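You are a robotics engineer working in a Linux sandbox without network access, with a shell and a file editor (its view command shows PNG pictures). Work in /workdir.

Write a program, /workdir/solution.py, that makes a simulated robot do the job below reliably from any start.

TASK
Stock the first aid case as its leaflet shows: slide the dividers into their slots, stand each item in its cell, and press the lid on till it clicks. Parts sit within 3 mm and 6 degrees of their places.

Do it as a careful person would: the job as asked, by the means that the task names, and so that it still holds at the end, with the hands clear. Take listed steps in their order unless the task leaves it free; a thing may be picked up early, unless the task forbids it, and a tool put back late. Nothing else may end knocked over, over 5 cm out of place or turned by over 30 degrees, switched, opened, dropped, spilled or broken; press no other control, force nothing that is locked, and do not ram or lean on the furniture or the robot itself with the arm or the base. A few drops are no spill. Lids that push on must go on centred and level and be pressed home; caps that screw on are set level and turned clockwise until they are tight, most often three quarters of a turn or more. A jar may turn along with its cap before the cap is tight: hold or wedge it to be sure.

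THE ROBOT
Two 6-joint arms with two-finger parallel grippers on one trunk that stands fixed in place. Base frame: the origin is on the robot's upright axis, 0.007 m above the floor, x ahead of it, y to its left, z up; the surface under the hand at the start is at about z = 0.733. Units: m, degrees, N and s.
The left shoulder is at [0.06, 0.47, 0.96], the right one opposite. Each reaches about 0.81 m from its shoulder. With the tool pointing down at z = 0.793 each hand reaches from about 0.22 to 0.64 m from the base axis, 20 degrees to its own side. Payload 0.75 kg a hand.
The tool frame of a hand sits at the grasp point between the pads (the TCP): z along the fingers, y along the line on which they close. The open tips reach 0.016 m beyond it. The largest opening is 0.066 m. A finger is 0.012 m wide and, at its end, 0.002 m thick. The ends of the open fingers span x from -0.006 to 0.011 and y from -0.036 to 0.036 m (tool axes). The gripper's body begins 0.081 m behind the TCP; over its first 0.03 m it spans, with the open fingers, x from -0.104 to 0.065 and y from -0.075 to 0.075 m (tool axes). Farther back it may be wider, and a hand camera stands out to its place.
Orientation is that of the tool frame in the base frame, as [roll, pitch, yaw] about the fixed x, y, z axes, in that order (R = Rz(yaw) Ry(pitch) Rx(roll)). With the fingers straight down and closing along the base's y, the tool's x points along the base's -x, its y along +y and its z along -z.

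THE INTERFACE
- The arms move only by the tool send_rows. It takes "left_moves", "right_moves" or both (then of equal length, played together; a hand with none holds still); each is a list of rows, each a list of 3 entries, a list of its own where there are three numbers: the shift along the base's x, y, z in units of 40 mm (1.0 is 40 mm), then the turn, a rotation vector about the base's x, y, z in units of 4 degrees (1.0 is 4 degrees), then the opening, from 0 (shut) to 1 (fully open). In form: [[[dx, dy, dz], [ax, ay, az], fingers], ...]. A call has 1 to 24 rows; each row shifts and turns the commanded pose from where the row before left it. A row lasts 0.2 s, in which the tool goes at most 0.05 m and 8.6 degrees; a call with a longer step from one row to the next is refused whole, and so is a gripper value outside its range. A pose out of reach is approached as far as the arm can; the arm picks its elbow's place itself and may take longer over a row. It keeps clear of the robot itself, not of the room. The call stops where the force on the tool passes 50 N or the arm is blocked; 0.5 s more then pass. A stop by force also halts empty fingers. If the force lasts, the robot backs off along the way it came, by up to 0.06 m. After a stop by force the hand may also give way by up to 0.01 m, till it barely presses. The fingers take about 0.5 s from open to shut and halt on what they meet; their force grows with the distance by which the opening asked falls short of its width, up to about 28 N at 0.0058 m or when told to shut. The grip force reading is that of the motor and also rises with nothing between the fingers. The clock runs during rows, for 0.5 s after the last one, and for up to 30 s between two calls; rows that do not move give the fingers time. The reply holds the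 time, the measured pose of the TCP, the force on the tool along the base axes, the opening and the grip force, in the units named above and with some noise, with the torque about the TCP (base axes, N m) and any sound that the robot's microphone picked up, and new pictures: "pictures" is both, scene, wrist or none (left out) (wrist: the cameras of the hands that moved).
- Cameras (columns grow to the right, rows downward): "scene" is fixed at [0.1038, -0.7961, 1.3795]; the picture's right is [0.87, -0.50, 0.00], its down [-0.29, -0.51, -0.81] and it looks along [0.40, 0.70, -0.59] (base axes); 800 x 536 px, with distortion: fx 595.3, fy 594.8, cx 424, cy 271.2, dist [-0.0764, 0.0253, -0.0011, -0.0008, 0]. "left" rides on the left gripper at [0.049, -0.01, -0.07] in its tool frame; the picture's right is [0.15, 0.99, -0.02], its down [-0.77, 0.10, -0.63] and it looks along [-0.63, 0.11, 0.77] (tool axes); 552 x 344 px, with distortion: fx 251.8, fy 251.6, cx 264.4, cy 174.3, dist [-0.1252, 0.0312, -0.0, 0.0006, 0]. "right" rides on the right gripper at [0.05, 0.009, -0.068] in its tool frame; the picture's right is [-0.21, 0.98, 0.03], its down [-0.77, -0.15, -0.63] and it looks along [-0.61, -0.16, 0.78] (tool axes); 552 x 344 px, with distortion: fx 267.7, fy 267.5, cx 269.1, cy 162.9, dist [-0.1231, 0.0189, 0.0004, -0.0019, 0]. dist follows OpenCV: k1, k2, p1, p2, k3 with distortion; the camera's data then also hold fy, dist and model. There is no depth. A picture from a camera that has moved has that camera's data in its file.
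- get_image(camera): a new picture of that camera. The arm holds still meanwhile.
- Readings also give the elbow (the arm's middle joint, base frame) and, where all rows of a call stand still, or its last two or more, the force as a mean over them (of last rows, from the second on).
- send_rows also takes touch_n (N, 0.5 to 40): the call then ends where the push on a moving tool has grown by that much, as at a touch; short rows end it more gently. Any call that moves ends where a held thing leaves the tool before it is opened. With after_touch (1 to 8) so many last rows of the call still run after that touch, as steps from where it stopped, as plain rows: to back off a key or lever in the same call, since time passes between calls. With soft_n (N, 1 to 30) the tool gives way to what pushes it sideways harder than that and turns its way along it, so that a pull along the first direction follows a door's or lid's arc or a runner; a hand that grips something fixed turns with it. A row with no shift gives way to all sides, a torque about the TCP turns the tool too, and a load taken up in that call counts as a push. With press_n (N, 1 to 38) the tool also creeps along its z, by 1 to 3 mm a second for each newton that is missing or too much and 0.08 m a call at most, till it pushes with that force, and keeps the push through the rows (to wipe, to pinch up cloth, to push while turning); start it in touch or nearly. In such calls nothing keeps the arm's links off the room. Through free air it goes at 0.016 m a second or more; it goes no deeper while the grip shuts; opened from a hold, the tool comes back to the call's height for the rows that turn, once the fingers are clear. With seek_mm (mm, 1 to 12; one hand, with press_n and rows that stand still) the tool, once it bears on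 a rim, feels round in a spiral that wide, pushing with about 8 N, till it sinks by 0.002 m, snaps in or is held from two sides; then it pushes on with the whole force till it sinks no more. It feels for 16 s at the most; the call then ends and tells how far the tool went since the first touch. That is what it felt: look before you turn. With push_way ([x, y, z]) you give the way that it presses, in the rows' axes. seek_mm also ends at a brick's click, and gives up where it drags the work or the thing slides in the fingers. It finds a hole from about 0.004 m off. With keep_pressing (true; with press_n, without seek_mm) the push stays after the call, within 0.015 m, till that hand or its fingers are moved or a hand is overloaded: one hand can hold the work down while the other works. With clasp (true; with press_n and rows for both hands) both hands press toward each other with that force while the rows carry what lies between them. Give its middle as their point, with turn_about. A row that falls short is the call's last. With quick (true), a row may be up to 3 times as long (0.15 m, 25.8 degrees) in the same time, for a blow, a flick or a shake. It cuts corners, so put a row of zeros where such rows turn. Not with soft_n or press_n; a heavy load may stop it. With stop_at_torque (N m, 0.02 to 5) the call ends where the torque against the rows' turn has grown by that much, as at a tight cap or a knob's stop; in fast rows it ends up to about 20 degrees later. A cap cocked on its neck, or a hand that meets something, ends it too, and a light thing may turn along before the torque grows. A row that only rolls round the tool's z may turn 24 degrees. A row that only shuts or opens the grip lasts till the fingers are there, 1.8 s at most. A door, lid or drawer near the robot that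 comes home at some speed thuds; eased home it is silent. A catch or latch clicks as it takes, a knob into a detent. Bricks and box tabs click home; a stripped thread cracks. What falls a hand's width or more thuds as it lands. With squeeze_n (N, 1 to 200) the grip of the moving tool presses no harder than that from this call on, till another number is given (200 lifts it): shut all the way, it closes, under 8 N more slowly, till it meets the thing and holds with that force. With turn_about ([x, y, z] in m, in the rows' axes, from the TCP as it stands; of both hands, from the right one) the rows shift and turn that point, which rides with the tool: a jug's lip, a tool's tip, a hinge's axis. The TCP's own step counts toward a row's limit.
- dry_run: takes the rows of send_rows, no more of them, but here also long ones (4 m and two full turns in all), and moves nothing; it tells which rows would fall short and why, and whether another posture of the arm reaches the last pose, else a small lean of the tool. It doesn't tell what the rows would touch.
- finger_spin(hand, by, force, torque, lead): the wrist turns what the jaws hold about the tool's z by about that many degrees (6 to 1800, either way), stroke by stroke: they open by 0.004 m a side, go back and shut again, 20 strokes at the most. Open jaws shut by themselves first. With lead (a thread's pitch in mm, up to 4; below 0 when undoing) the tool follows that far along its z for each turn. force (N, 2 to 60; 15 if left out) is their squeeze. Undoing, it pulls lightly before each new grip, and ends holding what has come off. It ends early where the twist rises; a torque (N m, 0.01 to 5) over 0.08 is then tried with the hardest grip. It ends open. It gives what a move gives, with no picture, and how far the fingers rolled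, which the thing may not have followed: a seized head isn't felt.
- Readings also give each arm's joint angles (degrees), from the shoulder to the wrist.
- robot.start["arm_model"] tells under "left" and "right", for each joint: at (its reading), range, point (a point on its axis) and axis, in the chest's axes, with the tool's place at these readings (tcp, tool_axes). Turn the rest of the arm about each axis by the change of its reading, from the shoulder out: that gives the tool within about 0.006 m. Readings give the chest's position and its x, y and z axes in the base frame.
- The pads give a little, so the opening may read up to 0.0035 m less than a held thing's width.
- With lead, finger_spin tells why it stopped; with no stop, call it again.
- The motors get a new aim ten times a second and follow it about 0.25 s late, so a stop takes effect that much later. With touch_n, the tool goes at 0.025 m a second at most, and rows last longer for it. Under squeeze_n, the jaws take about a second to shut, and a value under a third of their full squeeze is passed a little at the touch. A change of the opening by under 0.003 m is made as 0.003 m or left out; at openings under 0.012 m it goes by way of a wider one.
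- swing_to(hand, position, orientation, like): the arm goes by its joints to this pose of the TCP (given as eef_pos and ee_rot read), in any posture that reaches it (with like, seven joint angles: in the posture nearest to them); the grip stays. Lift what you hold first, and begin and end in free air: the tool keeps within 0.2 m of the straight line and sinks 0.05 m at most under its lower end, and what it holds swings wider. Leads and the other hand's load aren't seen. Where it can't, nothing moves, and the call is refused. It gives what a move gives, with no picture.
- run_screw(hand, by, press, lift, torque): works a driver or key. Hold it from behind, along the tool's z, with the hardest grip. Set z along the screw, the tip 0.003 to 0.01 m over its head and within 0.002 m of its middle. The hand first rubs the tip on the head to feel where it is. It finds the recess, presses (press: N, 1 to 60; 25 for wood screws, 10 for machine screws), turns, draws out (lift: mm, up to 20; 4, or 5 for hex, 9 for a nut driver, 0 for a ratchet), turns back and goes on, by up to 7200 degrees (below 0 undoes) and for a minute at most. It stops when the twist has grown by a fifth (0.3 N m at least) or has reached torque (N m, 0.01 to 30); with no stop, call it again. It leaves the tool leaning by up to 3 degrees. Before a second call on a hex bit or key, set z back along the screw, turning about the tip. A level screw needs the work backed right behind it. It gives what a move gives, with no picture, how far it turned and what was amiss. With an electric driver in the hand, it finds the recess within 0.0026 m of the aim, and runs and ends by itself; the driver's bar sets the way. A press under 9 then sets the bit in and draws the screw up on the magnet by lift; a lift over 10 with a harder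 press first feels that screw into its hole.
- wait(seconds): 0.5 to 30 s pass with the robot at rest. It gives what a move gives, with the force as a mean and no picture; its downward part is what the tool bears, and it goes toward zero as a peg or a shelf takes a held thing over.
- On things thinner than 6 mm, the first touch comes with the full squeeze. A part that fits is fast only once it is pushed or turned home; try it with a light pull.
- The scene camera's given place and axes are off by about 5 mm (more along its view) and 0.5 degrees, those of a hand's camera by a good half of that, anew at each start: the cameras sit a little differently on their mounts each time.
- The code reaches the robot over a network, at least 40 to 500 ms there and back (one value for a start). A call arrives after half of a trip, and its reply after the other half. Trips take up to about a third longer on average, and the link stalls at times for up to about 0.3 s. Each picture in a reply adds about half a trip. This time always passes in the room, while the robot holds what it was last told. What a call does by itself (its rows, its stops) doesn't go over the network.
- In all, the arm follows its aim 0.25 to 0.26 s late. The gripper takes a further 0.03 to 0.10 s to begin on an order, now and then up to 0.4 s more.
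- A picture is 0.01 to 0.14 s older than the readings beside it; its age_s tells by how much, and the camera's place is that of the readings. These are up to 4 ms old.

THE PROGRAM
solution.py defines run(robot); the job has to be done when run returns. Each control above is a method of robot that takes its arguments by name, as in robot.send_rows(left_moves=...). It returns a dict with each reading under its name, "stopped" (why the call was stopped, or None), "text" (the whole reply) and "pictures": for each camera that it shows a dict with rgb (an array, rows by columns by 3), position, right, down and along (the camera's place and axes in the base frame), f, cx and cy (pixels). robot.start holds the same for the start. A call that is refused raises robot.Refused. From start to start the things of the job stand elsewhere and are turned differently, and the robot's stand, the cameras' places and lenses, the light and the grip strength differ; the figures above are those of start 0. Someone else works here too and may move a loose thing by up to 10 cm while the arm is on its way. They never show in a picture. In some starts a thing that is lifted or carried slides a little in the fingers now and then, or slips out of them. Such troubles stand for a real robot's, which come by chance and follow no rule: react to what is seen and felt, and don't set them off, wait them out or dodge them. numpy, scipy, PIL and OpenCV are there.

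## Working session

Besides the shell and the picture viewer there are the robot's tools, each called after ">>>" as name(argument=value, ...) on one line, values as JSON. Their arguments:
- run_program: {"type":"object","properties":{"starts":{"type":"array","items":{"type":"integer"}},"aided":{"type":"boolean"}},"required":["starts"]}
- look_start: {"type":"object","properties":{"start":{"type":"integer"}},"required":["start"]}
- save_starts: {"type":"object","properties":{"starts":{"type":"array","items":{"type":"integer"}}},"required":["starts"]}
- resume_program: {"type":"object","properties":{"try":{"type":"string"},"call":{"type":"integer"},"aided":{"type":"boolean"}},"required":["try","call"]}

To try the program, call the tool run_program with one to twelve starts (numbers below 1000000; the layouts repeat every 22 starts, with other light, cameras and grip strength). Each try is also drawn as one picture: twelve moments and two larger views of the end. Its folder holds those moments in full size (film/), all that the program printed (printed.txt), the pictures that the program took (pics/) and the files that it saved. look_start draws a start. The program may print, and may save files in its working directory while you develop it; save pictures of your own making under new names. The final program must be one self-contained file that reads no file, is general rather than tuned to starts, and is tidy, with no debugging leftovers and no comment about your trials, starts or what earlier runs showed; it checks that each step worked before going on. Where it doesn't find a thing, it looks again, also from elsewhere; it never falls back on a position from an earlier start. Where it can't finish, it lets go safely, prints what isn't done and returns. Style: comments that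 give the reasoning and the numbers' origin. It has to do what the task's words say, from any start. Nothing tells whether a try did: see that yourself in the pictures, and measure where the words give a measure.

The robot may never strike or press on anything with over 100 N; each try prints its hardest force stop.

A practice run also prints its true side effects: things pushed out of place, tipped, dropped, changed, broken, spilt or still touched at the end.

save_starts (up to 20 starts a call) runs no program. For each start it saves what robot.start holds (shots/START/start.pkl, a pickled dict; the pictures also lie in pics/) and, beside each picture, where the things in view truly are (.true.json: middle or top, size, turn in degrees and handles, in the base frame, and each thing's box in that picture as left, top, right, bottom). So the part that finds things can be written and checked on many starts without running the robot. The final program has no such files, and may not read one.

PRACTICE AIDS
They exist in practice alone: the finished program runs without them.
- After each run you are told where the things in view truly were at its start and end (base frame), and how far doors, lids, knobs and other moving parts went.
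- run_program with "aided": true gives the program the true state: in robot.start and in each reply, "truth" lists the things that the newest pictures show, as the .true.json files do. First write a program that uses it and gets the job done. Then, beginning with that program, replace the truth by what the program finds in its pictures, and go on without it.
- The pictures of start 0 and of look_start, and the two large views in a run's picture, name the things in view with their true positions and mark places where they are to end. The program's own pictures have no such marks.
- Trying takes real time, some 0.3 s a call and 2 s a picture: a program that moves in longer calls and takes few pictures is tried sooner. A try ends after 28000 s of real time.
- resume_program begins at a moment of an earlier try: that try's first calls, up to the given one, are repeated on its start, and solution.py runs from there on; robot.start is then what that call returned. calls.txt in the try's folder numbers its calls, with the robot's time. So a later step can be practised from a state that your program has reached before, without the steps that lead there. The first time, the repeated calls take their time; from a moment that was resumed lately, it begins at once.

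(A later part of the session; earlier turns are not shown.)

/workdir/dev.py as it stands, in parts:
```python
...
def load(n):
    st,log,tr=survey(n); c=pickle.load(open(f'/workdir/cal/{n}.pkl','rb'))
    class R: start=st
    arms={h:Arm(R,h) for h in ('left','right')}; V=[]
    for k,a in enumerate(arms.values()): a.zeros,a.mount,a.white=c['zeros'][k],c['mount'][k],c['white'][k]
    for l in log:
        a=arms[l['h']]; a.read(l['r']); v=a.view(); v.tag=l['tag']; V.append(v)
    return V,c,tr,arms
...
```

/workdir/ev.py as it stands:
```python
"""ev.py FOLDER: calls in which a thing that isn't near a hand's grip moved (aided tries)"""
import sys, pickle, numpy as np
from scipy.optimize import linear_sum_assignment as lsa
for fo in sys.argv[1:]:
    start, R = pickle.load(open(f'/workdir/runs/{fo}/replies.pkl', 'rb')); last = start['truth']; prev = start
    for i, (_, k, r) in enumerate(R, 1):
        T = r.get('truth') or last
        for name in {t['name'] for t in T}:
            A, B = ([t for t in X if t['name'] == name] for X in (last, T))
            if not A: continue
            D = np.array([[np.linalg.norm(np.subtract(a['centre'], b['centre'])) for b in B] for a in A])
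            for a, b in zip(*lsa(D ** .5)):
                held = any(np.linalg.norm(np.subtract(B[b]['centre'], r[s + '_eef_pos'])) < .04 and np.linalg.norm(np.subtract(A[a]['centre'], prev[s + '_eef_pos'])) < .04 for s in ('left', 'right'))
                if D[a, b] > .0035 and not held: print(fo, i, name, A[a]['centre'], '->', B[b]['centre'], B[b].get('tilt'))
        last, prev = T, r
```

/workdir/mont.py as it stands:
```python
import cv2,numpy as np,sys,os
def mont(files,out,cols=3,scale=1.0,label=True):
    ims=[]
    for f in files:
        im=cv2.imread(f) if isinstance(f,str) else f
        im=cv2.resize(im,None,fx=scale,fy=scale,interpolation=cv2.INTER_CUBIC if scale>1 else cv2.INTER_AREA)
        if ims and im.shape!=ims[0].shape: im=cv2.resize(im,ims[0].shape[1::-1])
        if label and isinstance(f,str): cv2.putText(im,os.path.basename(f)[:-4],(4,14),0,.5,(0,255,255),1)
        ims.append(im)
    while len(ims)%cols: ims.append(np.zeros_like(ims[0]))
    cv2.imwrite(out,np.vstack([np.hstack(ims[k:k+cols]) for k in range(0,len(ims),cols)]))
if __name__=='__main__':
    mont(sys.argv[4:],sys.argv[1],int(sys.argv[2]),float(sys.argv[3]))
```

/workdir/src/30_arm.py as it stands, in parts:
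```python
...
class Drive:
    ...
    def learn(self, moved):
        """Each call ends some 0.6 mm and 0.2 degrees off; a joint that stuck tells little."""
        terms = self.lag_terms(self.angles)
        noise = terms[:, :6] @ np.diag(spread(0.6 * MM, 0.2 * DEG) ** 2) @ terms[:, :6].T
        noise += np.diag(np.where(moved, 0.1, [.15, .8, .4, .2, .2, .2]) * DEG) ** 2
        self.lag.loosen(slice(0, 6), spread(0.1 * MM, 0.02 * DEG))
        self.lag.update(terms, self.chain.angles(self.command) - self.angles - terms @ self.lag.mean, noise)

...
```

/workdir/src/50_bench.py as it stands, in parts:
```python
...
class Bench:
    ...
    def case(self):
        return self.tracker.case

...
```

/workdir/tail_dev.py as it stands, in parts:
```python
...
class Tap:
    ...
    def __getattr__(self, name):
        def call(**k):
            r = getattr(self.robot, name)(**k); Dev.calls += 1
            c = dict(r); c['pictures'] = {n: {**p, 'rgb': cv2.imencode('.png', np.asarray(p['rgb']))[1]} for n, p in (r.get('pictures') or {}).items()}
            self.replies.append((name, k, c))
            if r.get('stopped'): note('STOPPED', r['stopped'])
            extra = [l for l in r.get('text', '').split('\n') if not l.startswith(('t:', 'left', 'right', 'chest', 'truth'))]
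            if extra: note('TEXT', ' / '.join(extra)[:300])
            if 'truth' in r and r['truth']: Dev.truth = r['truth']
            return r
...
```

>>> run_program(starts=[1,2,13,21,9,12], aided=true)

```text
start 1: the program ran to its end; ended at 692 s after 241 calls; force stops 7, the hardest at 94 N; side effects: aid tray lid tipped; aid tray lid on the floor; aid lid on the floor; aid divider is still touched; aid tray lid was pushed out of place; picture: runs/021_start1/film.png
truly, at the start (base frame, m): first aid case middle [0.57, 0.122, 0.762], turned -92.0 degrees; case divider middle [0.451, -0.14, 0.77], turned 96.0 degrees; case divider middle [0.449, -0.166, 0.77], turned 86.0 degrees; case divider middle [0.461, -0.231, 0.77], turned 91.0 degrees; case divider middle [0.454, -0.275, 0.77], turned 107.0 degrees; case divider middle [0.497, -0.115, 0.77], turned 76.0 degrees; case divider middle [0.525, -0.19, 0.77], turned 96.0 degrees; case divider middle [0.517, -0.25, 0.77], turned 99.0 degrees; case divider middle [0.509, -0.313, 0.77], turned 77.0 degrees; eye wash bottle middle [0.414, 0.307, 0.782], turned 93.0 degrees; burn gel jar middle [0.464, 0.512, 0.776], turned 8.0 degrees; bandage strip box middle [0.59, 0.335, 0.781], turned 110.0 degrees; gauze pad box middle [0.579, 0.403, 0.777], turned -169.0 degrees; elastic bandage middle [0.48, 0.444, 0.775]; exam glove box middle [0.551, 0.527, 0.779], turned 168.0 degrees; iodine bottle middle [0.483, 0.375, 0.783], turned 132.0 degrees
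truly, at the end (base frame, m): first aid case middle [0.48, 0.11, 0.762], turned -31.0 degrees; case divider middle [0.154, -0.124, 0.047], turned 36.0 degrees; case divider middle [0.455, 0.166, 0.772], turned 149.0 degrees; case divider middle [0.142, -0.183, 0.047], turned -81.0 degrees; case divider middle [0.541, 0.115, 0.772], turned 149.0 degrees; case divider middle [0.498, 0.141, 0.772], turned 149.0 degrees; case divider middle [0.204, -0.119, 0.048], turned -30.0 degrees; case divider middle [0.164, -0.899, 0.7], turned -88.0 degrees; eye wash bottle middle [0.414, 0.307, 0.782], turned 93.0 degrees; burn gel jar middle [0.464, 0.512, 0.776], turned 8.0 degrees; bandage strip box middle [0.59, 0.335, 0.781], turned 110.0 degrees; gauze pad box middle [0.579, 0.403, 0.777], turned -169.0 degrees; elastic bandage middle [0.48, 0.444, 0.775]; exam glove box middle [0.551, 0.527, 0.779], turned 168.0 degrees; iodine bottle middle [0.483, 0.375, 0.783], turned 132.0 degrees; cotton ball jar middle [0.396, 0.405, 0.776], turned 57.0 degrees
Not done: no grip takes the divider to its place.
calls 241 cpu 66

start 2: the program ran to its end; ended at 958 s after 400 calls; force stops 1, the hardest at 50 N; side effects: none; picture: runs/021_start2/film.png
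truly, at the start (base frame, m): first aid case middle [0.566, 0.146, 0.768], turned -77.0 degrees; case divider middle [0.454, -0.133, 0.776], turned 89.0 degrees; case divider middle [0.454, -0.171, 0.776], turned 95.0 degrees; case divider middle [0.488, -0.215, 0.776], turned 114.0 degrees; case divider middle [0.516, -0.286, 0.776], turned 108.0 degrees; case divider middle [0.518, -0.094, 0.776], turned -72.0 degrees; case divider middle [0.531, -0.153, 0.776], turned 90.0 degrees; case divider middle [0.553, -0.203, 0.776], turned 112.0 degrees; case divider middle [0.574, -0.303, 0.776], turned 122.0 degrees; eye wash bottle middle [0.41, 0.567, 0.787], turned 116.0 degrees; burn gel jar middle [0.33, 0.521, 0.781], turned 116.0 degrees; bandage strip box middle [0.518, 0.387, 0.786], turned -88.0 degrees; gauze pad box middle [0.475, 0.563, 0.782], turned -104.0 degrees; elastic bandage middle [0.41, 0.472, 0.78]; exam glove box middle [0.509, 0.474, 0.784], turned -51.0 degrees; iodine bottle middle [0.347, 0.458, 0.788], turned 177.0 degrees
truly, at the end (base frame, m): first aid case middle [0.483, 0.117, 0.768], turned 54.0 degrees; case divider middle [0.484, 0.179, 0.778], turned -126.0 degrees; case divider middle [0.469, 0.036, 0.778], turned -126.0 degrees; case divider middle [0.512, 0.098, 0.778], turned -126.0 degrees; case divider middle [0.513, 0.22, 0.778], turned 54.0 degrees; case divider middle [0.454, 0.138, 0.778], turned -126.0 degrees; case divider middle [0.497, 0.077, 0.778], turned -126.0 degrees; case divider middle [0.555, 0.158, 0.778], turned -126.0 degrees; eye wash bottle middle [0.453, 0.015, 0.79], turned 24.0 degrees; burn gel jar middle [0.483, 0.056, 0.784], turned 8.0 degrees; bandage strip box middle [0.505, 0.085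, 0.789], turned 53.0 degrees; gauze pad box middle [0.535, 0.129, 0.785], turned 55.0 degrees; elastic bandage middle [0.571, 0.176, 0.786]; exam glove box middle [0.405, 0.067, 0.787], turned -126.0 degrees; iodine bottle middle [0.439, 0.118, 0.791], turned 98.0 degrees; cotton ball jar middle [0.469, 0.158, 0.784], turned 16.0 degrees
Not done: the case is lost.
calls 400 cpu 92

start 13: the program ran to its end; ended at 305 s after 97 calls; force stops 0; side effects: none; picture: runs/021_start13/film.png
truly, at the start (base frame, m): first aid case middle [0.492, 0.231, 0.758], turned -68.0 degrees; case divider middle [0.379, -0.034, 0.765], turned 112.0 degrees; case divider middle [0.363, -0.071, 0.765], turned 103.0 degrees; case divider middle [0.372, -0.132, 0.765], turned 95.0 degrees; case divider middle [0.407, -0.194, 0.765], turned 79.0 degrees; case divider middle [0.425, -0.004, 0.765], turned 88.0 degrees; case divider middle [0.449, -0.093, 0.765], turned 101.0 degrees; case divider middle [0.464, -0.154, 0.765], turned 111.0 degrees; case divider middle [0.454, -0.228, 0.765], turned -90.0 degrees; eye wash bottle middle [0.279, 0.474, 0.777], turned -136.0 degrees; burn gel jar middle [0.262, 0.57, 0.771], turned -137.0 degrees; bandage strip box middle [0.403, 0.398, 0.776], turned 104.0 degrees; gauze pad box middle [0.437, 0.487, 0.772], turned 8.0 degrees; elastic bandage middle [0.371, 0.471, 0.771]; exam glove box middle [0.424, 0.604, 0.774], turned 95.0 degrees; iodine bottle middle [0.33, 0.578, 0.778], turned 101.0 degrees
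truly, at the end (base frame, m): first aid case middle [0.335, 0.174, 0.758], turned -26.0 degrees; case divider middle [0.35, 0.206, 0.767], turned 154.0 degrees; case divider middle [0.395, 0.184, 0.767], turned 154.0 degrees; case divider middle [0.37, -0.121, 0.745], turned 101.0 degrees; case divider middle [0.411, -0.175, 0.745], turned 78.0 degrees; case divider middle [0.305, 0.227, 0.767], turned -26.0 degrees; case divider middle [0.442, -0.063, 0.751], turned -82.0 degrees; case divider middle [0.459, -0.137, 0.754], turned -109.0 degrees; case divider middle [0.453, -0.218, 0.752], turned -82.0 degrees; eye wash bottle middle [0.279, 0.474, 0.777], turned -136.0 degrees; burn gel jar middle [0.262, 0.57, 0.771], turned -137.0 degrees; bandage strip box middle [0.403, 0.398, 0.776], turned 104.0 degrees; gauze pad box middle [0.437, 0.487, 0.772], turned 8.0 degrees; elastic bandage middle [0.371, 0.471, 0.771]; exam glove box middle [0.424, 0.604, 0.774], turned 95.0 degrees; iodine bottle middle [0.33, 0.578, 0.778], turned 101.0 degrees
Not done: the divider would not go into its place.
calls 97 cpu 63

start 21: the program ran to its end; ended at 885 s after 371 calls; force stops 0; side effects: none; picture: runs/021_start21/film.png
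truly, at the start (base frame, m): first aid case middle [0.478, 0.18, 0.764], turned -90.0 degrees; case divider middle [0.358, -0.052, 0.772], turned 97.0 degrees; case divider middle [0.381, -0.098, 0.772], turned -71.0 degrees; case divider middle [0.362, -0.164, 0.772], turned 83.0 degrees; case divider middle [0.383, -0.242, 0.772], turned -81.0 degrees; case divider middle [0.425, -0.043, 0.772], turned 98.0 degrees; case divider middle [0.434, -0.106, 0.772], turned 97.0 degrees; case divider middle [0.444, -0.18, 0.772], turned 107.0 degrees; case divider middle [0.453, -0.245, 0.772], turned 108.0 degrees; eye wash bottle middle [0.28, 0.399, 0.784], turned -25.0 degrees; burn gel jar middle [0.263, 0.456, 0.778], turned 57.0 degrees; bandage strip box middle [0.366, 0.36, 0.783], turned -82.0 degrees; gauze pad box middle [0.431, 0.562, 0.779], turned -135.0 degrees; elastic bandage middle [0.263, 0.519, 0.777]; exam glove box middle [0.447, 0.496, 0.781], turned -152.0 degrees; iodine bottle middle [0.371, 0.505, 0.785], turned -86.0 degrees
truly, at the end (base frame, m): first aid case middle [0.386, 0.099, 0.764], turned 7.0 degrees; case divider middle [0.482, 0.145, 0.774], turned 7.0 degrees; case divider middle [0.432, 0.139, 0.774], turned -173.0 degrees; case divider middle [0.39, 0.064, 0.774], turned 6.0 degrees; case divider middle [0.382, 0.133, 0.774], turned -173.0 degrees; case divider middle [0.316, 0.055, 0.774], turned -174.0 degrees; case divider middle [0.366, 0.061, 0.774], turned -174.0 degrees; case divider middle [0.465, 0.073, 0.774], turned -173.0 degrees; eye wash bottle middle [0.291, 0.051, 0.786], turned 11.0 degrees; burn gel jar middle [0.34, 0.057, 0.78], turned 97.0 degrees; bandage strip box middle [0.378, 0.062, 0.785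], turned 7.0 degrees; gauze pad box middle [0.427, 0.068, 0.781], turned -173.0 degrees; elastic bandage middle [0.489, 0.075, 0.779]; exam glove box middle [0.294, 0.124, 0.783], turned -173.0 degrees; iodine bottle middle [0.357, 0.127, 0.787], turned -35.0 degrees; cotton ball jar middle [0.406, 0.136, 0.78], turned -95.0 degrees
calls 371 cpu 87

start 9: the program ran to its end; ended at 946 s after 379 calls; force stops 0; side effects: none; picture: runs/021_start9/film.png
truly, at the start (base frame, m): first aid case middle [0.557, -0.07, 0.765], turned -104.0 degrees; case divider middle [0.405, -0.236, 0.772], turned 75.0 degrees; case divider middle [0.348, -0.321, 0.772], turned 70.0 degrees; case divider middle [0.341, -0.349, 0.772], turned 68.0 degrees; case divider middle [0.303, -0.414, 0.772], turned 61.0 degrees; case divider middle [0.456, -0.293, 0.772], turned 72.0 degrees; case divider middle [0.402, -0.336, 0.772], turned 44.0 degrees; case divider middle [0.404, -0.379, 0.772], turned 59.0 degrees; case divider middle [0.38, -0.429, 0.772], turned 43.0 degrees; eye wash bottle middle [0.458, 0.302, 0.784], turned 55.0 degrees; burn gel jar middle [0.445, 0.247, 0.778], turned -148.0 degrees; bandage strip box middle [0.505, 0.123, 0.783], turned 70.0 degrees; gauze pad box middle [0.606, 0.223, 0.779], turned 157.0 degrees; elastic bandage middle [0.405, 0.17, 0.777]; exam glove box middle [0.599, 0.307, 0.781], turned 82.0 degrees; iodine bottle middle [0.485, 0.172, 0.785], turned -43.0 degrees
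truly, at the end (base frame, m): first aid case middle [0.426, 0.012, 0.765], turned -9.0 degrees; case divider middle [0.53, 0.03, 0.775], turned 171.0 degrees; case divider middle [0.42, -0.023, 0.775], turned 171.0 degrees; case divider middle [0.494, -0.035, 0.775], turned 171.0 degrees; case divider middle [0.431, 0.046, 0.775], turned 171.0 degrees; case divider middle [0.481, 0.038, 0.775], turned 171.0 degrees; case divider middle [0.395, -0.019, 0.774], turned 171.0 degrees; case divider middle [0.346, -0.01, 0.775], turned 171.0 degrees; case divider middle [0.382, 0.054, 0.775], turned 171.0 degrees; burn gel jar middle [0.371, -0.014, 0.78], turned -116.0 degrees; bandage strip box middle [0.406, -0.02, 0.785], turned 171.0 degrees; gauze pad box middle [0.456, -0.029, 0.781], turned 170.0 degrees; exam glove box middle [0.344, 0.061, 0.783], turned 170.0 degrees; iodine bottle middle [0.406, 0.05, 0.787], turned -18.0 degrees; cotton ball jar middle [0.454, 0.041, 0.78], turned -13.0 degrees; cold spray can middle [0.507, 0.033, 0.788], turned -23.0 degrees
calls 379 cpu 93

start 12: the program ran to its end; ended at 312 s after 86 calls; force stops 3, the hardest at 62 N; side effects: none; picture: runs/021_start12/film.png
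truly, at the start (base frame, m): first aid case middle [0.533, 0.135, 0.767], turned -82.0 degrees; case divider middle [0.4, -0.086, 0.775], turned 91.0 degrees; case divider middle [0.4, -0.137, 0.775], turned 93.0 degrees; case divider middle [0.395, -0.205, 0.775], turned 96.0 degrees; case divider middle [0.393, -0.263, 0.775], turned 99.0 degrees; case divider middle [0.454, -0.073, 0.775], turned 87.0 degrees; case divider middle [0.477, -0.157, 0.775], turned 92.0 degrees; case divider middle [0.474, -0.237, 0.775], turned 72.0 degrees; case divider middle [0.456, -0.297, 0.775], turned 83.0 degrees; eye wash bottle middle [0.434, 0.376, 0.787], turned -127.0 degrees; burn gel jar middle [0.465, 0.523, 0.781], turned 114.0 degrees; bandage strip box middle [0.543, 0.363, 0.786], turned -102.0 degrees; gauze pad box middle [0.529, 0.544, 0.782], turned 144.0 degrees; elastic bandage middle [0.368, 0.33, 0.781]; exam glove box middle [0.526, 0.43, 0.784], turned 102.0 degrees; iodine bottle middle [0.433, 0.478, 0.788], turned 38.0 degrees
truly, at the end (base frame, m): first aid case middle [0.439, 0.116, 0.767], turned -31.0 degrees; case divider middle [0.487, -0.074, 0.775], turned 75.0 degrees; case divider middle [0.468, -0.134, 0.764], turned 101.0 degrees; case divider middle [0.46, -0.161, 0.755], turned 78.0 degrees; case divider middle [0.444, -0.224, 0.755], turned 78.0 degrees; case divider middle [0.547, -0.061, 0.759], turned 75.0 degrees; case divider middle [0.535, -0.18, 0.755], turned 75.0 degrees; case divider middle [0.514, -0.243, 0.755], turned 62.0 degrees; case divider middle [0.483, -0.302, 0.758], turned 72.0 degrees; eye wash bottle middle [0.434, 0.376, 0.787], turned -127.0 degrees; burn gel jar middle [0.465, 0.523, 0.781], turned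 114.0 degrees; bandage strip box middle [0.543, 0.363, 0.786], turned -102.0 degrees; gauze pad box middle [0.529, 0.544, 0.782], turned 144.0 degrees; elastic bandage middle [0.368, 0.33, 0.781]; exam glove box middle [0.526, 0.43, 0.784], turned 102.0 degrees; iodine bottle middle [0.433, 0.478, 0.788], turned 38.0 degrees
Not done: the divider would not go into its place.
calls 86 cpu 52
```

```bash
cd /workdir && export OMP_NUM_THREADS=1 && python3 sm.py 021_start12 021_start13 | cut -c1-190 | head -60; python3 ev.py 021_start12 021_start13 | cut -c5- | head -40
```

```text
== 021_start12
  68 MISHAP the fingers met something at the divider | divider r c3.8 L45
  78 TEXT the right wrist leant on something, up to 6 N | divider r c3.8 L45
  79 STOPPED stopped in row 9 (right hand): the force on the tool passed its limit at 62 N (the readings are from after the stop); the commanded pose is | divider r c3.8 L45
  79 TEXT the right wrist leant on something, up to 6 N / stops so far: 1, the hardest at 62 N / stopped in row 9 (right hand): the force on the tool pa | divider r c3.8 L45
  80 STOPPED stopped in row 4 (right hand): the force on the tool passed its limit at 61 N (the readings are from after the stop); the commanded pose is | divider r c3.8 L45
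  80 TEXT stops so far: 2, the hardest at 62 N / stopped in row 4 (right hand): the force on the tool passed its limit at 61 N (the readings are from af | divider r c3.8 L45
  81 STOPPED stopped in row 4 (right hand): the force on the tool passed its limit at 61 N (the readings are from after the stop); the commanded pose is | divider r c3.8 L45
  81 TEXT stops so far: 3, the hardest at 62 N / stopped in row 4 (right hand): the force on the tool passed its limit at 61 N (the readings are from af | divider r c3.8 L45
  82 TEXT stops so far: 3, the hardest at 62 N | divider r c3.8 L45
  82 MISHAP the fingers met something at the divider | divider r c3.8 L45
  83 TEXT stops so far: 3, the hardest at 62 N | divider r c3.8 L45
  84 TEXT stops so far: 3, the hardest at 62 N | divider r c3.8 L45
  84 fit before s0.00 c0.00 n0 | divider r c3.8 L45
  84 MISHAP the divider is not where it was | divider r c3.8 L45
  85 TEXT stops so far: 3, the hardest at 62 N | divider r c3.8 L45
  86 TEXT stops so far: 3, the hardest at 62 N | divider r c3.8 L45
== 021_start13
  4 surprise 6.8 | 
  11 surprise 8.0 | 
  12 surprise 7.0 | 
  94 fit before s0.23 c0.26 n149 | divider r c4.8 L50
  94 MISHAP the divider is not where it was | divider r c4.8 L50
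  95 fit before s0.29 c0.32 n153 | divider r c4.8 L50
  95 MISHAP the divider is not where it was | divider r c4.8 L50
  96 fit before s0.15 c0.04 n140 | divider r c4.8 L50
  96 MISHAP the divider is not where it was | divider r c4.8 L50
start12 82 case divider [0.4, -0.086, 0.775] -> [0.547, -0.061, 0.759] 77
start12 82 case divider [0.4, -0.137, 0.775] -> [0.468, -0.134, 0.764] 90
start12 82 case divider [0.395, -0.205, 0.775] -> [0.46, -0.161, 0.755] 90
start12 82 case divider [0.393, -0.263, 0.775] -> [0.444, -0.224, 0.755] 90
start12 82 case divider [0.454, -0.073, 0.775] -> [0.487, -0.074, 0.775] 12
start12 82 case divider [0.477, -0.157, 0.775] -> [0.535, -0.18, 0.755] 90
start12 82 case divider [0.474, -0.237, 0.775] -> [0.514, -0.243, 0.755] 90
start12 82 case divider [0.456, -0.297, 0.775] -> [0.483, -0.302, 0.758] 81
start12 82 first aid case [0.435, 0.108, 0.767] -> [0.438, 0.115, 0.767] 0
start13 67 case divider [0.372, -0.132, 0.765] -> [0.37, -0.121, 0.745] 90
start13 67 case divider [0.407, -0.194, 0.765] -> [0.411, -0.175, 0.745] 90
start13 67 case divider [0.449, -0.093, 0.765] -> [0.442, -0.063, 0.751] 106
start13 67 case divider [0.464, -0.154, 0.765] -> [0.459, -0.137, 0.754] 90
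start13 67 case divider [0.454, -0.228, 0.765] -> [0.453, -0.218, 0.752] 70
```

```bash
cd /workdir && cat > lg.sh <<'E'
#!/bin/sh
# lg.sh FOLDER from to
awk -v a=$2 -v b=$3 '$1>=a && $1<=b' /workdir/runs/$1/log.txt | grep -v "TEXT stops so far" | tr -s ' ' | cut -c1-${4:-130}
E
chmod +x lg.sh; ./lg.sh 021_start12 25 82 | grep -vE "fit case|surprise" ; echo; ./lg.sh 021_start13 56 67
```

```text
 26 fit elastic bandage (372.9 329.5 750.4 y-0.7 t0.0) s0.75 c0.95 n484
 26 fit cold spray can (394.8 416.4 749.6 y3.4 t0.0) s0.75 c0.95 n409
 26 fit cotton ball jar (385.3 538.2 749.4 y4.2 t0.0) s0.66 c1.00 n329
 26 fit burn gel jar (469.5 522.1 750.3 y-5.3 t0.0) s0.68 c0.92 n418
 26 fit exam glove box (531.6 429.2 749.9 y101.4 t0.0) s0.84 c0.73 n645
 26 fit alcohol wipe box (470.2 319.0 750.2 y90.8 t0.0) s0.82 c0.74 n220
 26 fit bandage strip box (548.1 362.2 749.4 y77.3 t0.0) s0.91 c0.71 n334
 26 fit eye wash bottle (438.8 375.4 749.9 y1.8 t0.0) s0.72 c0.92 n541
 26 fit iodine bottle (438.4 477.3 749.4 y-3.8 t0.0) s0.69 c0.82 n547
 26 fit gauze pad box (533.6 543.7 750.2 y143.8 t0.0) s0.85 c0.64 n355
 26 fit tray (460.7 452.1 743.9 y-85.3 t0.0) s0.61 c0.75 n831
 26 fit tray (461.0 452.0 745.9 y-85.2 t0.0) s0.85 c0.99 n607
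 26 sides [-142. 157. -127. 124.]
 26 missing []
 26 CHECKPOINT 19 cpu 48
 26 station (440.9 111.3 745.9 y-34.1 t0.0) room [33. 25.5 21. 18. 18. 19.5 19.5]
 26 slide left (536.9 135.3 745.9 y-82.1 t0.0) (440.9 111.3 745.9 y-34.1 t0.0) grip [-10.4 0. 34.2] cost 0.7
 29 feel [-1.4 0.8 -1. 0.4 0.5 -0. ]
 30 gap 0.0198
 31 leg [ 4.1 5.6 -1.7] [ 4.3 6.1 -2.2 0.5 -0. -0.9]
 32 leg [-3.3 -7.1 1. ] [-0.3 -0.3 -2.5 0.2 0.1 -0.5]
 33 leg [ 0.6 0.4 -1.1] [ 0.2 0.5 -2.7 0.2 0. -1. ]
 34 leg [ 2.3 2.2 -0. ] [ 2.1 3.1 -3. 0.5 -0. -0.8]
 35 leg [1.8 2.1 0.9] [ 2.9 5.7 -3.9 0.4 0.1 -0.1]
 36 leg [-0.9 -1.9 0.7] [ 1. 4.1 -3.9 0.5 0.2 0.3]
 37 leg [-2.3 -2.9 0.5] [-1.3 1.1 -4. 0.1 0.2 0.5]
 41 now (440.1 107.3 748.3 y-33.4 t0.0)
 41 take divider right (402.3 -84.1 746.2 y-89.2 t0.0) cost 3.8 tip [ 0. 0. 30.] axis [ 0. 70.7 -70.7]
 44 fit before (402.2 -84.3 747.7 y-89.1 t0.4) s0.74 c0.67 n53
 44 shift [-0.1 -0.3 1.4 0.4 0. 0.2]
 51 settle [-20.4 -61.3 79. 2.3 38.1 64.5]
 54 settle [-72.3 -79.7 26.3 5.6 35.5 86.6]
 58 settle [-113.4 -90.1 8. 3.8 20.7 108.2]
 62 settle [-91.3 -70.5 31.8 15. 11.3 101.3]
 66 feel [-89.9 -63. 32.7 10.4 -7.7 106.5]
 68 MISHAP the fingers met something at the divider
 68 take divider right (457.3 -71.5 746.5 y-93.2 t0.0) cost 3.8 tip [ 0. 0. 30.] axis [ 0. 70.7 -70.7]
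 71 fit before (462.3 -70.1 751.4 y-91.5 t0.4) s0.75 c0.68 n94
 71 shift [5. 1.4 4.9 0.3 0.2 1.7]
 75 settle [-109.3 -19.7 -9.2 -4.1 -1. -37. ]
 77 settle [-140.5 -45.6 -49.9 -11.4 2.5 -27.6]
 78 TEXT the right wrist leant on something, up to 6 N
 79 STOPPED stopped in row 9 (right hand): the force on the tool passed its limit at 62 N (the readings are from after the stop); 
 79 TEXT the right wrist leant on something, up to 6 N / stops so far: 1, the hardest at 62 N / stopped in row 9 (right hand): the
 79 settle [-159.2 -56.6 -54. -14.1 13.2 -30.2]
 80 STOPPED stopped in row 4 (right hand): the force on the tool passed its limit at 61 N (the readings are from after the stop); 
 80 settle [-155.4 -48.5 -53.1 -11.6 18.3 -38.4]
 81 STOPPED stopped in row 4 (right hand): the force on the tool passed its limit at 61 N (the readings are from after the stop); 
 81 feel [-149.6 -37.9 -29.8 -8.8 25.7 -49.4]
 82 MISHAP the fingers met something at the divider
 82 take divider right (403.5 -139.2 745.4 y-87.2 t0.0) cost 3.8 tip [ 0. 0. 30.] axis [ 0. 70.7 -70.7]

 56 corner 8.0 [ 0.1 0. 1. -0. -0.2 -0.4]
 57 half 15.8 [-0.9 -0.1 0.3 0. 0.2 -0.3]
 58 down 28.4 [ 0.2 1. 2.7 0.1 -0.1 -0.6]
 61 fit case (336.3 175.3 737.0 y-25.8 t0.2) s0.76 c0.96 n625
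 61 surprise 1.0 (336.5 175.1 736.9 y-25.9 t0.1) s0.75
 61 fit after (306.6 227.9 742.9 y-25.9 t0.1) s0.87 c0.95 n76
 61 SEAT divider [ 0. -0.6 0.1 0.2 0.1 -0. ] s0.87
 61 truth case divider [-49.8 33.6 28. ] tilt 0 yaw 0 mine [-49.9 34.4 27.9] tilt 0.2 yaw -0.0
 61 CHECKPOINT 18 cpu 60
 61 take divider left (382.7 -28.8 733.8 y113.0 t0.0) cost 1.3 tip [ 0. 0. 30.] axis [ -0. -8.7 -99.6]
 62 fit before (381.3 -35.4 736.6 y112.2 t0.2) s0.82 c0.84 n152
 62 shift [-1.4 -6.6 2.7 -0.1 -0.1 -0.8]
 65 feel [-0.4 -0.4 1.3 0.1 -0.2 0.1]
 66 gap 2.2 33.4
```

```bash
cd /workdir && cat > jt.py <<'E'
"""jt.py FOLDER from to: per call the rows' sum, the joints and force"""
import sys,pickle,numpy as np
st,R=pickle.load(open(f'/workdir/runs/{sys.argv[1]}/replies.pkl','rb'))
for i,(n,k,r) in list(enumerate(R,1))[int(sys.argv[2])-1:int(sys.argv[3])]:
    s='left' if 'left_moves' in k else 'right'; rows=k.get(s+'_moves',[])
    print(i,s[0],'%.1f'%r['t'],len(rows),(np.sum([x[0] for x in rows],0)*40).round().astype(int),(np.array(r[s+'_eef_pos'])*1000).round().astype(int),np.round(r[s+'_joint angles']).astype(int),np.round(r[s+'_force']).astype(int),round(r[s+'_finger_gap']*1000,1),r.get('heard') or '')
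E
python3 jt.py 021_start12 41 52; echo; python3 jt.py 021_start13 61 68;  ./lg.sh 021_start1 40 240 | grep -E "take|MISHAP|STOPPED|settle \[ ?-?[0-9][0-9]" | cut -c1-110 | head -24; python3 - <<'E'
import pickle
st,R=pickle.load(open(f'/workdir/runs/021_start12/replies.pkl','rb')); print(st['arm_model']['right']['range'])
E
```

```text
41 l 162.2 11 [-24  29 125] [403 145 961] [ 40  40   0  52   7 108   1] [-14  12  -4] 65.8 
42 l 166.9 15 [-114  336   92] [ 295  480 1055] [ -2  -8   0 103   0 108   2] [9 0 2] 65.8 
43 r 167.9 24 [  47  417 -158] [ 434 -203 1044] [ 30  40   0  35  15 126  14] [-1 -2 -3] 66.0 
44 r 169.4 4 [  1   8 -81] [ 432 -197  971] [ 30  39   0  52  14 111   9] [5 3 4] 66.0 
45 r 170.9 24 [ 50 -14 204] [ 445 -215  995] [ 27  46   0  37  18 125  11] [-17  -8  -6] 13.6 
46 r 172.4 3 [-7 11  0] [ 438 -204  985] [ 29  43   0  44  18 119   6] [15  8  2] 13.6 
47 r 173.4 24 [ 44 -57 -93] [ 440 -214  993] [ 27  46   0  38  19 125   6] [-16  -8  -4] 13.6 
48 r 177.9 19 [-32  68 -95] [ 408 -149  900] [ 36  26   0  86  17  67 -25] [-2 -1  3] 13.6 
49 r 179.8 24 [  2 -34  27] [ 413 -184  962] [ 33  48   0  40  16 125 -39] [-15 -10  -2] 13.6 
50 r 185.5 24 [-38  33 -56] [ 375 -154  899] [ 36  22   0  94  22  65 -38] [11  7 -2] 13.6 
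51 r 187.6 7 [ -7   8 -15] [ 367 -146  890] [ 36  22   0  97  28  61 -43] [-2 -2  1] 13.6 
52 r 189.9 24 [ 32 -25  75] [ 374 -179  964] [ 35  45   0  50  22 125 -64] [-14  -9  -2] 13.6 

61 l 215.4 16 [-38  14  41] [267 238 870] [ 49  10   0 116  -2  66   9] [-4  6  0] 66.0 
62 l 220.6 21 [ 120 -231  -23] [389   5 846] [ 57  52   0  48  -6  80 -96] [ 1 -1  4] 66.0 
63 l 222.3 5 [-15 -41   5] [373 -36 847] [ 60  63   0  26  -6  91 -94] [-9 18 -1] 13.6 
64 l 224.1 6 [  4   1 -39] [373 -36 809] [ 60  65   0  31  -6  85 -94] [-11  18   0] 13.6 
65 l 225.7 5 [  1  -2 -22] [374 -36 787] [ 60  66   0  32  -7  82 -94] [-10  18   2] 13.6 
66 l 226.7 1 [0 0 0] [374 -36 787] [ 60  66   0  32  -7  82 -94] [-4  8  3] 2.2 
67 l 228.5 6 [-2  2 40] [374 -36 827] [ 60  64   0  29  -6  87 -94] [-10  18   0] 2.2 
68 l 232.6 17 [-25 244  15] [350 206 848] [ 41  18   0 108   2  54 -74] [ 0 -1  4] 2.2 
 42 take divider right (461.3 -230.7 743.2 y91.1 t0.0) cost 5.0 tip [ 0. 0. 36.] axis [ -0. -76.6 -64.3]
 61 take divider right (525.9 -190.3 742.8 y-84.1 t0.0) cost 4.9 tip [ 0. 0. 36.] axis [ 0. 76.6 -64.3]
 77 take divider right (497.5 -114.6 742.2 y-104.2 t0.0) cost 4.3 tip [ 0. 0. 30.] axis [ 0. 70.7 -70.7]
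 95 take divider right (508.8 -313.5 743.8 y76.9 t0.0) cost 4.9 tip [ 0. 0. 36.] axis [ -0. -70.7 -70.7]
116 settle [-370.8 -350.6 8.6 -16.3 -16.4 62. ]
120 settle [ 60.2 -136. 33.3 -6.6 0.5 18.2]
143 settle [-383. -238.1 72.5 -0.6 41.3 -15.6]
153 settle [-289.6 -194.3 90.3 -2. 0. 4.2]
181 settle [-385.5 -611.3 41.8 -40.1 53.8 9.9]
189 settle [-723. -820.5 129.5 45.8 24. -58.9]
199 settle [-161.1 -644.9 164.7 87.6 105.2 -40.6]
206 settle [-374.6 -265.5 59.5 47.7 142.2 -72.1]
233 STOPPED stopped in row 5 (right hand): the force on the tool passed its limit at 94 N (the readings are fr
234 STOPPED stopped in row 4 (right hand): the force on the tool passed its limit at 55 N (the readings are fr
235 STOPPED stopped in row 4 (right hand): the force on the tool passed its limit at 78 N (the readings are fr
235 settle [ -19. -232.8 -24. 32.6 -22.1 -6.9]
236 STOPPED stopped in row 4 (right hand): the force on the tool passed its limit at 63 N (the readings are fr
236 settle [ -36.7 -232.3 -9.6 38.3 -23.8 3. ]
237 STOPPED stopped in row 4 (right hand): the force on the tool passed its limit at 66 N (the readings are fr
238 STOPPED stopped in row 4 (right hand): the force on the tool passed its limit at 65 N (the readings are fr
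239 STOPPED stopped in row 5 (right hand): the force on the tool passed its limit at 50 N (the readings are fr
239 MISHAP the right arm was stopped on its way: stopped in row 5 (right hand): the force on the tool passed i
[[-175.0, 175.0], [-104.0, 70.0], [0.0, 0.0], [2.0, 178.0], [-175.0, 175.0], [-105.0, 126.0], [-175.0, 175.0]]
```

```bash
cd /workdir && python3 - <<'E'
import pickle, numpy as np
st,R=pickle.load(open(f'/workdir/runs/021_start12/replies.pkl','rb'))
for i in (43,45,47): print(i,[l for l in R[i-1][2]['text'].split('\n') if not l.startswith(('left','right','truth','chest'))], R[i-2][2]['t'])
st,R=pickle.load(open(f'/workdir/runs/021_start13/replies.pkl','rb'))
for i in (1,42,61,65,66,67,68):
    print(i,' '.join('%s/%s/%s'%((np.array(t['centre'])*1000).round().astype(int),int(t['yaw']),t.get('tilt')) for t in R[i-1][2]['truth'] if 'divider' in t['name']).replace('  ',' '))
E
R=runs/021_start13; ls $R/d06[2-9]* $R/d09[4]*; python3 mont.py v/a.png 2 0.85 $R/d062*before.jpg $R/d094*before.jpg
```

```text
43 ['t: 167.9'] 166.9
45 ['t: 170.9'] 169.4
47 ['t: 173.4'] 172.4
1 [379 -34 765]/112/0 [363 -71 765]/103/0 [ 372 -132 765]/95/0 [ 407 -194 765]/79/0 [425 -4 765]/88/0 [449 -93 765]/101/0 [ 464 -154 765]/111/0 [ 454 -228 765]/-90/0
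42 [379 -34 765]/112/0 [363 -71 765]/103/0 [ 372 -132 765]/95/0 [ 407 -194 765]/79/0 [425 -4 765]/88/0 [449 -93 765]/101/0 [ 464 -154 765]/111/0 [ 454 -228 765]/-90/0
61 [379 -34 765]/112/0 [363 -71 765]/103/0 [ 372 -132 765]/95/0 [ 407 -194 765]/79/0 [305 226 767]/-26/0 [449 -93 765]/101/0 [ 464 -154 765]/111/0 [ 454 -228 765]/-90/0
65 [379 -34 765]/112/0 [363 -71 765]/103/0 [ 372 -132 765]/95/0 [ 407 -194 765]/79/0 [305 226 767]/-26/0 [449 -93 765]/101/0 [ 464 -154 765]/111/0 [ 454 -228 765]/-90/0
66 [379 -35 765]/112/1 [363 -71 765]/103/0 [ 372 -132 765]/95/0 [ 407 -194 765]/79/0 [305 226 767]/-26/0 [449 -93 765]/101/0 [ 464 -154 765]/111/0 [ 454 -228 765]/-90/0
67 [378 -35 805]/112/0 [362 -69 765]/103/0 [ 370 -121 745]/101/90 [ 411 -175 745]/77/90 [305 226 767]/-26/0 [442 -63 751]/-82/106 [ 459 -137 754]/-109/90 [ 453 -218 752]/-82/70
68 [351 208 826]/154/8 [362 -69 765]/103/0 [ 370 -121 745]/101/90 [ 411 -175 745]/77/90 [305 226 767]/-26/0 [442 -63 751]/-82/106 [ 459 -137 754]/-109/90 [ 453 -218 752]/-82/70
runs/021_start13/d062_054_before.jpg
runs/021_start13/d068_055_held.jpg
runs/021_start13/d068_056_case.jpg
runs/021_start13/d069_057_held.jpg
runs/021_start13/d069_058_near.jpg
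runs/021_start13/d094_068_before.jpg
```

```bash
cd /workdir && sed -n 42,50p runs/021_start12/calls.txt | cut -c1-150; python3 - <<'E'
import pickle, numpy as np
st,R=pickle.load(open(f'/workdir/runs/021_start12/replies.pkl','rb'))
print(R[41][2]['right_eef_pos'],R[41][2]['right_joint angles'])
for i in (43,45): print(i, ' '.join('%d,%d,%d/%.0f'%(*np.round(np.array(x[0])*40),np.linalg.norm(x[1])*4) for x in R[i-1][1]['right_moves']))
E
```

```text
42 166.9 s send_rows
43 167.9 s send_rows
44 169.4 s send_rows
45 170.9 s send_rows
46 172.4 s send_rows
47 173.4 s send_rows
48 177.9 s send_rows
49 179.8 s send_rows
50 185.5 s send_rows
[0.4334, -0.2045, 1.0416] [30.1, 40.5, 0.0, 35.5, 15.1, 125.6, 13.4]
43 18,38,2/3 18,38,2/3 18,38,2/3 18,38,2/3 18,38,2/3 18,38,2/3 18,38,2/3 -8,15,2/8 -9,14,2/8 -9,14,2/7 -9,14,2/7 -9,14,2/7 -10,14,1/7 -10,14,1/7 -11,14,1/7 -11,14,1/7 -11,14,1/7 -6,7,0/4 1,3,-26/2 1,3,-26/2 -1,2,-34/1 -1,1,-34/0 -1,1,-34/0 21,-13,-34/3
45 14,-21,27/8 14,-21,27/8 14,-21,27/8 14,-21,27/8 14,-21,27/8 14,-21,27/8 14,-21,27/8 -2,8,2/5 -2,8,2/5 -2,8,2/5 -2,8,2/5 -2,8,1/5 -2,8,1/5 -2,8,1/5 -3,8,1/4 -3,8,1/4 -3,8,1/4 -3,8,1/4 -3,8,1/4 -4,8,1/4 -4,8,0/4 -4,8,0/4 -4,7,0/4 -4,7,0/4
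```

View /workdir/v/a.png

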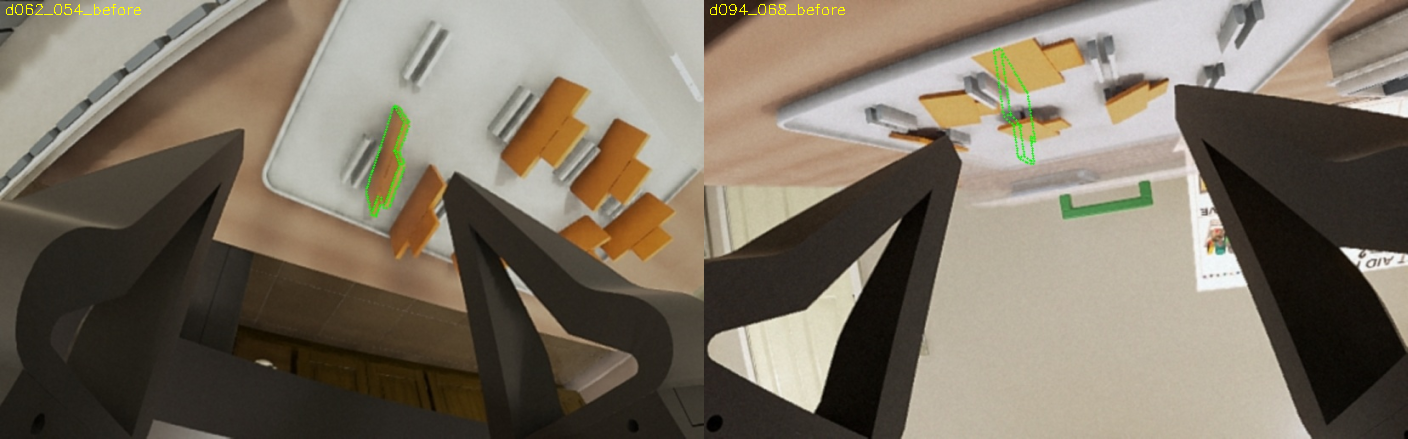

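```bash
cd /workdir && export OMP_NUM_THREADS=1
sed -i "s/if not l.startswith(('t:', 'left', 'right', 'chest', 'truth'))/if not l.startswith(('t:', 'left', 'right', 'chest', 'truth', 'stops so far', 'stopped in'))/" tail_dev.py; python3 sm.py 021_start2 021_start9 | grep -v "TEXT stops so" | cut -c1-150 | head -70; python3 ev.py 021_start2 021_start21 021_start9 | grep -v "aid case" | cut -c5- | head -30
```

```text
== 021_start2
  269 SEAT cold spray can [-0.9 -3. -0.8 -1.9 -0.1 -0.4] s0.63 | cold spra l c0.5 L0
  277 surprise 10.4 | alcohol w l c0.7 L5
  346 in hand [-1.1 -0.9 -6.7 -1.2 0.6 -0.1 | gauze pad l c0.8 L0
  363 fit held s0.44 c0.89 n171 | elastic b l c0.7 L5
  364 fit held s0.40 c0.95 n168 | elastic b l c0.7 L5
  383 fit held s0.38 c0.92 n118 | lid r c7.8 L48
  383 in hand [-4.9 -0.7 -1.5 -0.4 2.6 -2.3 | lid r c7.8 L48
  384 fit held s0.35 c0.92 n119 | lid r c7.8 L48
  384 in hand [-4.2 -0.1 -1.5 0. 2.4 -1.9 | lid r c7.8 L48
  395 STOPPED stopped in row 2 (right hand): the force on the tool passed its limit at 50 N (the readings are from after the stop); the commanded pose
== 021_start21
  216 SEAT iodine bottle [-0.1 -2.8 0. 0.8 -0.8 -0.1] s0.66 | iodine bo l c0.6 L5
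  345 SEAT elastic bandage [-2.7 -0.6 -0.7 0.7 2. 0.2] s0.59 | elastic b l c0.7 L5
  365 TEXT heard: snap | lid r c2.7 L35
== 021_start9
  10 surprise 6.5 | 
  346 fit held s0.48 c0.15 n162 | elastic b l c3.5 L35
  346 in hand [11.5 1.6 5.4 1.3 -11.9 -1.5 | elastic b l c3.5 L35
  347 fit held s0.23 c0.53 n97 | elastic b l c3.5 L35
  356 SEAT elastic bandage [-2.3 5.2 -0.2 -0.2 -0. 0.4] s0.30 | elastic b l c3.5 L35
  374 TEXT heard: snap | lid r c0.9 L11
start2 186 case divider [0.502, 0.099, 0.778] -> [0.508, 0.11, 0.778] 0
start2 186 case divider [0.36, 0.115, 0.778] -> [0.365, 0.108, 0.778] 0
start2 186 case divider [0.42, 0.071, 0.778] -> [0.43, 0.073, 0.778] 0
start2 186 case divider [0.542, 0.069, 0.778] -> [0.552, 0.086, 0.778] 0
start2 186 case divider [0.461, 0.128, 0.778] -> [0.464, 0.134, 0.778] 0
start2 186 case divider [0.4, 0.086, 0.778] -> [0.409, 0.085, 0.778] 0
start2 186 case divider [0.481, 0.028, 0.778] -> [0.496, 0.037, 0.778] 0
start2 187 case divider [0.42, 0.158, 0.778] -> [0.415, 0.148, 0.778] 0
start2 187 case divider [0.365, 0.108, 0.778] -> [0.366, 0.092, 0.778] 0
start2 187 case divider [0.43, 0.073, 0.778] -> [0.437, 0.065, 0.778] 0
start2 187 case divider [0.552, 0.086, 0.778] -> [0.555, 0.095, 0.778] 0
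start2 187 case divider [0.464, 0.134, 0.778] -> [0.461, 0.131, 0.778] 0
start2 187 case divider [0.409, 0.085, 0.778] -> [0.413, 0.074, 0.778] 0
start2 187 case divider [0.496, 0.037, 0.778] -> [0.506, 0.039, 0.778] 0
start2 188 case divider [0.415, 0.148, 0.778] -> [0.412, 0.146, 0.778] 0
start2 188 case divider [0.508, 0.113, 0.778] -> [0.509, 0.124, 0.778] 0
start2 188 case divider [0.366, 0.092, 0.778] -> [0.372, 0.084, 0.778] 0
start2 188 case divider [0.437, 0.065, 0.778] -> [0.445, 0.067, 0.778] 0
start2 188 case divider [0.555, 0.095, 0.778] -> [0.559, 0.112, 0.778] 0
start2 188 case divider [0.461, 0.131, 0.778] -> [0.461, 0.135, 0.778] 0
start2 188 case divider [0.413, 0.074, 0.778] -> [0.42, 0.072, 0.778] 0
start2 188 case divider [0.506, 0.039, 0.778] -> [0.518, 0.05, 0.778] 0
start2 189 case divider [0.412, 0.146, 0.778] -> [0.402, 0.133, 0.778] 0
start2 189 case divider [0.509, 0.124, 0.778] -> [0.502, 0.123, 0.778] 0
start2 189 case divider [0.372, 0.084, 0.778] -> [0.37, 0.066, 0.778] 0
start2 189 case divider [0.445, 0.067, 0.778] -> [0.445, 0.059, 0.778] 0
start2 189 case divider [0.559, 0.112, 0.778] -> [0.552, 0.118, 0.778] 0
start2 189 case divider [0.461, 0.135, 0.778] -> [0.452, 0.129, 0.778] 0
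start2 189 case divider [0.42, 0.072, 0.778] -> [0.42, 0.061, 0.778] 0
start2 190 case divider [0.502, 0.123, 0.778] -> [0.504, 0.136, 0.778] 0
```

```bash
cd /workdir && export OMP_NUM_THREADS=1 && cat > ev.py <<'E'
"""ev.py FOLDER: things that moved by themselves, and slips in the hand (aided tries)"""
import sys, pickle, glob, numpy as np
from scipy.optimize import linear_sum_assignment as lsa
from scipy.spatial.transform import Rotation
def inhand(t, r, s): return Rotation.from_euler('xyz', r[s + '_ee_rot'], degrees=True).inv().apply(np.subtract(t['centre'], r[s + '_eef_pos']))
mm = lambda v: str((np.array(v) * 1000).round().astype(int).tolist()).replace(' ', '')
for fo in (f.split('/')[-1] for a in sys.argv[1:] for f in sorted(glob.glob('/workdir/runs/' + a + '*' * ('start' not in a)))):
    start, R = pickle.load(open(f'/workdir/runs/{fo}/replies.pkl', 'rb')); last = start['truth']; prev = start; out = []
    for i, (_, k, r) in enumerate(R, 1):
        T = r.get('truth') or last; case = [t for t in T + last if t['name'] == 'first aid case'][:1]
        gripped = lambda t, d: [s for s in ('left', 'right') if r[s + '_finger_gap'] < .05 and np.linalg.norm(inhand(t, r, s)) < d]
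        sliding = case and any(abs(r[s + '_finger_gap'] - .0198) < .002 or abs(r[s + '_finger_gap'] - .003) < .002 and r[s + '_eef_pos'][2] - case[0]['centre'][2] < .024 for s in gripped(case[0], .16))
        for name in {t['name'] for t in T}:
            A, B = ([t for t in X if t['name'] == name] for X in (last, T))
            if not A or len(A) != len(B): continue
            D = np.array([[np.linalg.norm(np.subtract(a['centre'], b['centre'])) for b in B] for a in A])
            for a, b in zip(*lsa(D ** .5)):
                held = [s for s in gripped(B[b], .04) if np.linalg.norm(inhand(A[a], prev, s)) < .04]
                incase = case and name != 'first aid case' and np.linalg.norm(np.subtract(A[a]['centre'], case[0]['centre'])) < .135 and abs(A[a]['centre'][2] - B[b]['centre'][2]) < .003
                if held and not sliding:
                    d = inhand(B[b], r, held[0]) - inhand(A[a], prev, held[0])
                    if np.linalg.norm(d) > .003 + .04 * D[a, b]: out.append('%d %s slides %s' % (i, name[:12], mm(d)))
                elif D[a, b] > .006 and not incase and not (sliding and name == 'first aid case'): out.append('%d %s %s->%s t%s' % (i, name[:12], mm(A[a]['centre']), mm(B[b]['centre']), B[b].get('tilt')))
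        last, prev = T, r
    print(fo, '; '.join(out[:14]))
E
python3 ev.py 021_start2 021_start21 021_start9; ./lg.sh 021_start2 374 400 | grep -vE "feel|truth"; R=runs/021_start9; python3 mont.py v/a.png 2 0.8 $R/d346*held.jpg $R/d356*after.jpg runs/021_start2/d384*held.jpg runs/021_start2/d399*case.jpg
```

```text
021_start2 86 case divider slides [-1,-4,0]; 88 case divider slides [-3,-1,-2]; 116 case divider slides [0,-4,0]; 362 elastic band [410,472,781]->[409,472,802] tNone; 363 elastic band [409,472,802]->[486,205,861] tNone; 364 elastic band [486,205,861]->[558,176,842] tNone; 366 elastic band [557,177,837]->[557,177,813] tNone; 367 elastic band [557,177,813]->[560,175,805] tNone; 368 elastic band [560,175,805]->[567,169,789] tNone
021_start21 49 case divider slides [-3,-1,3]; 74 first aid ca slides [1,1,-3]; 104 case divider slides [-1,4,1]; 137 case divider slides [-2,0,-4]; 214 iodine bottl slides [-2,-3,2]
021_start9 216 iodine bottl slides [0,0,4]; 343 elastic band [405,170,777]->[426,160,782] tNone; 344 elastic band [426,160,782]->[410,178,771] tNone; 353 case divider slides [2,2,-3]
375 fit before (662.6 -159.5 750.1 y105.9 t0.7) s0.72 c0.99 n110
375 shift [-3.2 -1.2 2.7 -0.1 0.7 -0.1]
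378 settle [-0.5 -0.6 -0.2 -0.2 -0. -0.2]
380 gap 18.9 33.7
383 fit held (412.1 47.8 843.5 y52.6 t3.0) s0.38 c0.92 n118
383 in hand [-4.9 -0.7 -1.5 -0.4 2.6 -2.3] [33, 24, 30, 36, 29, 31, 32, 28, 38, 26]
383 fit case (471.1 104.7 754.1 y55.2 t2.4) s0.68 c1.00 n127
383 surprise 4.1 (473.8 111.0 748.3 y55.1 t0.2) s0.69
384 fit held (469.2 106.7 832.0 y53.2 t2.8) s0.35 c0.92 n119
384 in hand [-4.2 -0.1 -1.5 0. 2.4 -1.9] [33, 26, 27, 34, 32, 32, 24, 32, 35, 28]
384 fit near (473.9 110.4 748.4 y55.2 t0.3) s0.69 c1.00 n91
386 lid [-1.9 1.2 31.1 0.4 0.5 -0. ] [1.0, 2.7, 1.1]
387 lid [ 0.9 -0.2 17.5 -2.9 2.1 -0.3] [-10.5, -22.2, 0.2]
388 lid [ 2. -1.5 8.9 -2.9 1.6 -0.5] [-2.7, -5.4, 4.9]
389 lid [ 0.7 -1.8 6.5 -2.7 1. -0.4] [12.9, 23.7, -4.5]
390 lid [ 3. -0.8 7.9 -0.8 -0.5 1.1] [9.5, 20.5, -2.1]
391 lid [ 2.9 0.2 6.1 -1. -0.3 1. ] [-10.8, -19.5, 5.9]
392 press 0.012 [ 5.6 0.3 5.9 -1. -1.2 0.9] [-5.0, -3.8, 17.3]
393 press 0.024 [ 8.8 0.3 5.7 -1.1 -2.3 0.5] [-12.6, -16.1, 22.9]
394 press 0.036000000000000004 [12.2 0.7 4.6 -0.4 -3.4 -0.3] [-18.6, -25.8, 28.8]
395 STOPPED stopped in row 2 (right hand): the force on the tool passed its limit at 50 N (the readings are from after the stop); 
396 rest [18.6 0.3 6.6 -1.6 -5.1 -0.1] [-2.1, -2.3, 2.3]
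399 fit case (475.7 110.9 746.6 y54.9 t7.9) s0.42 c0.92 n192
```

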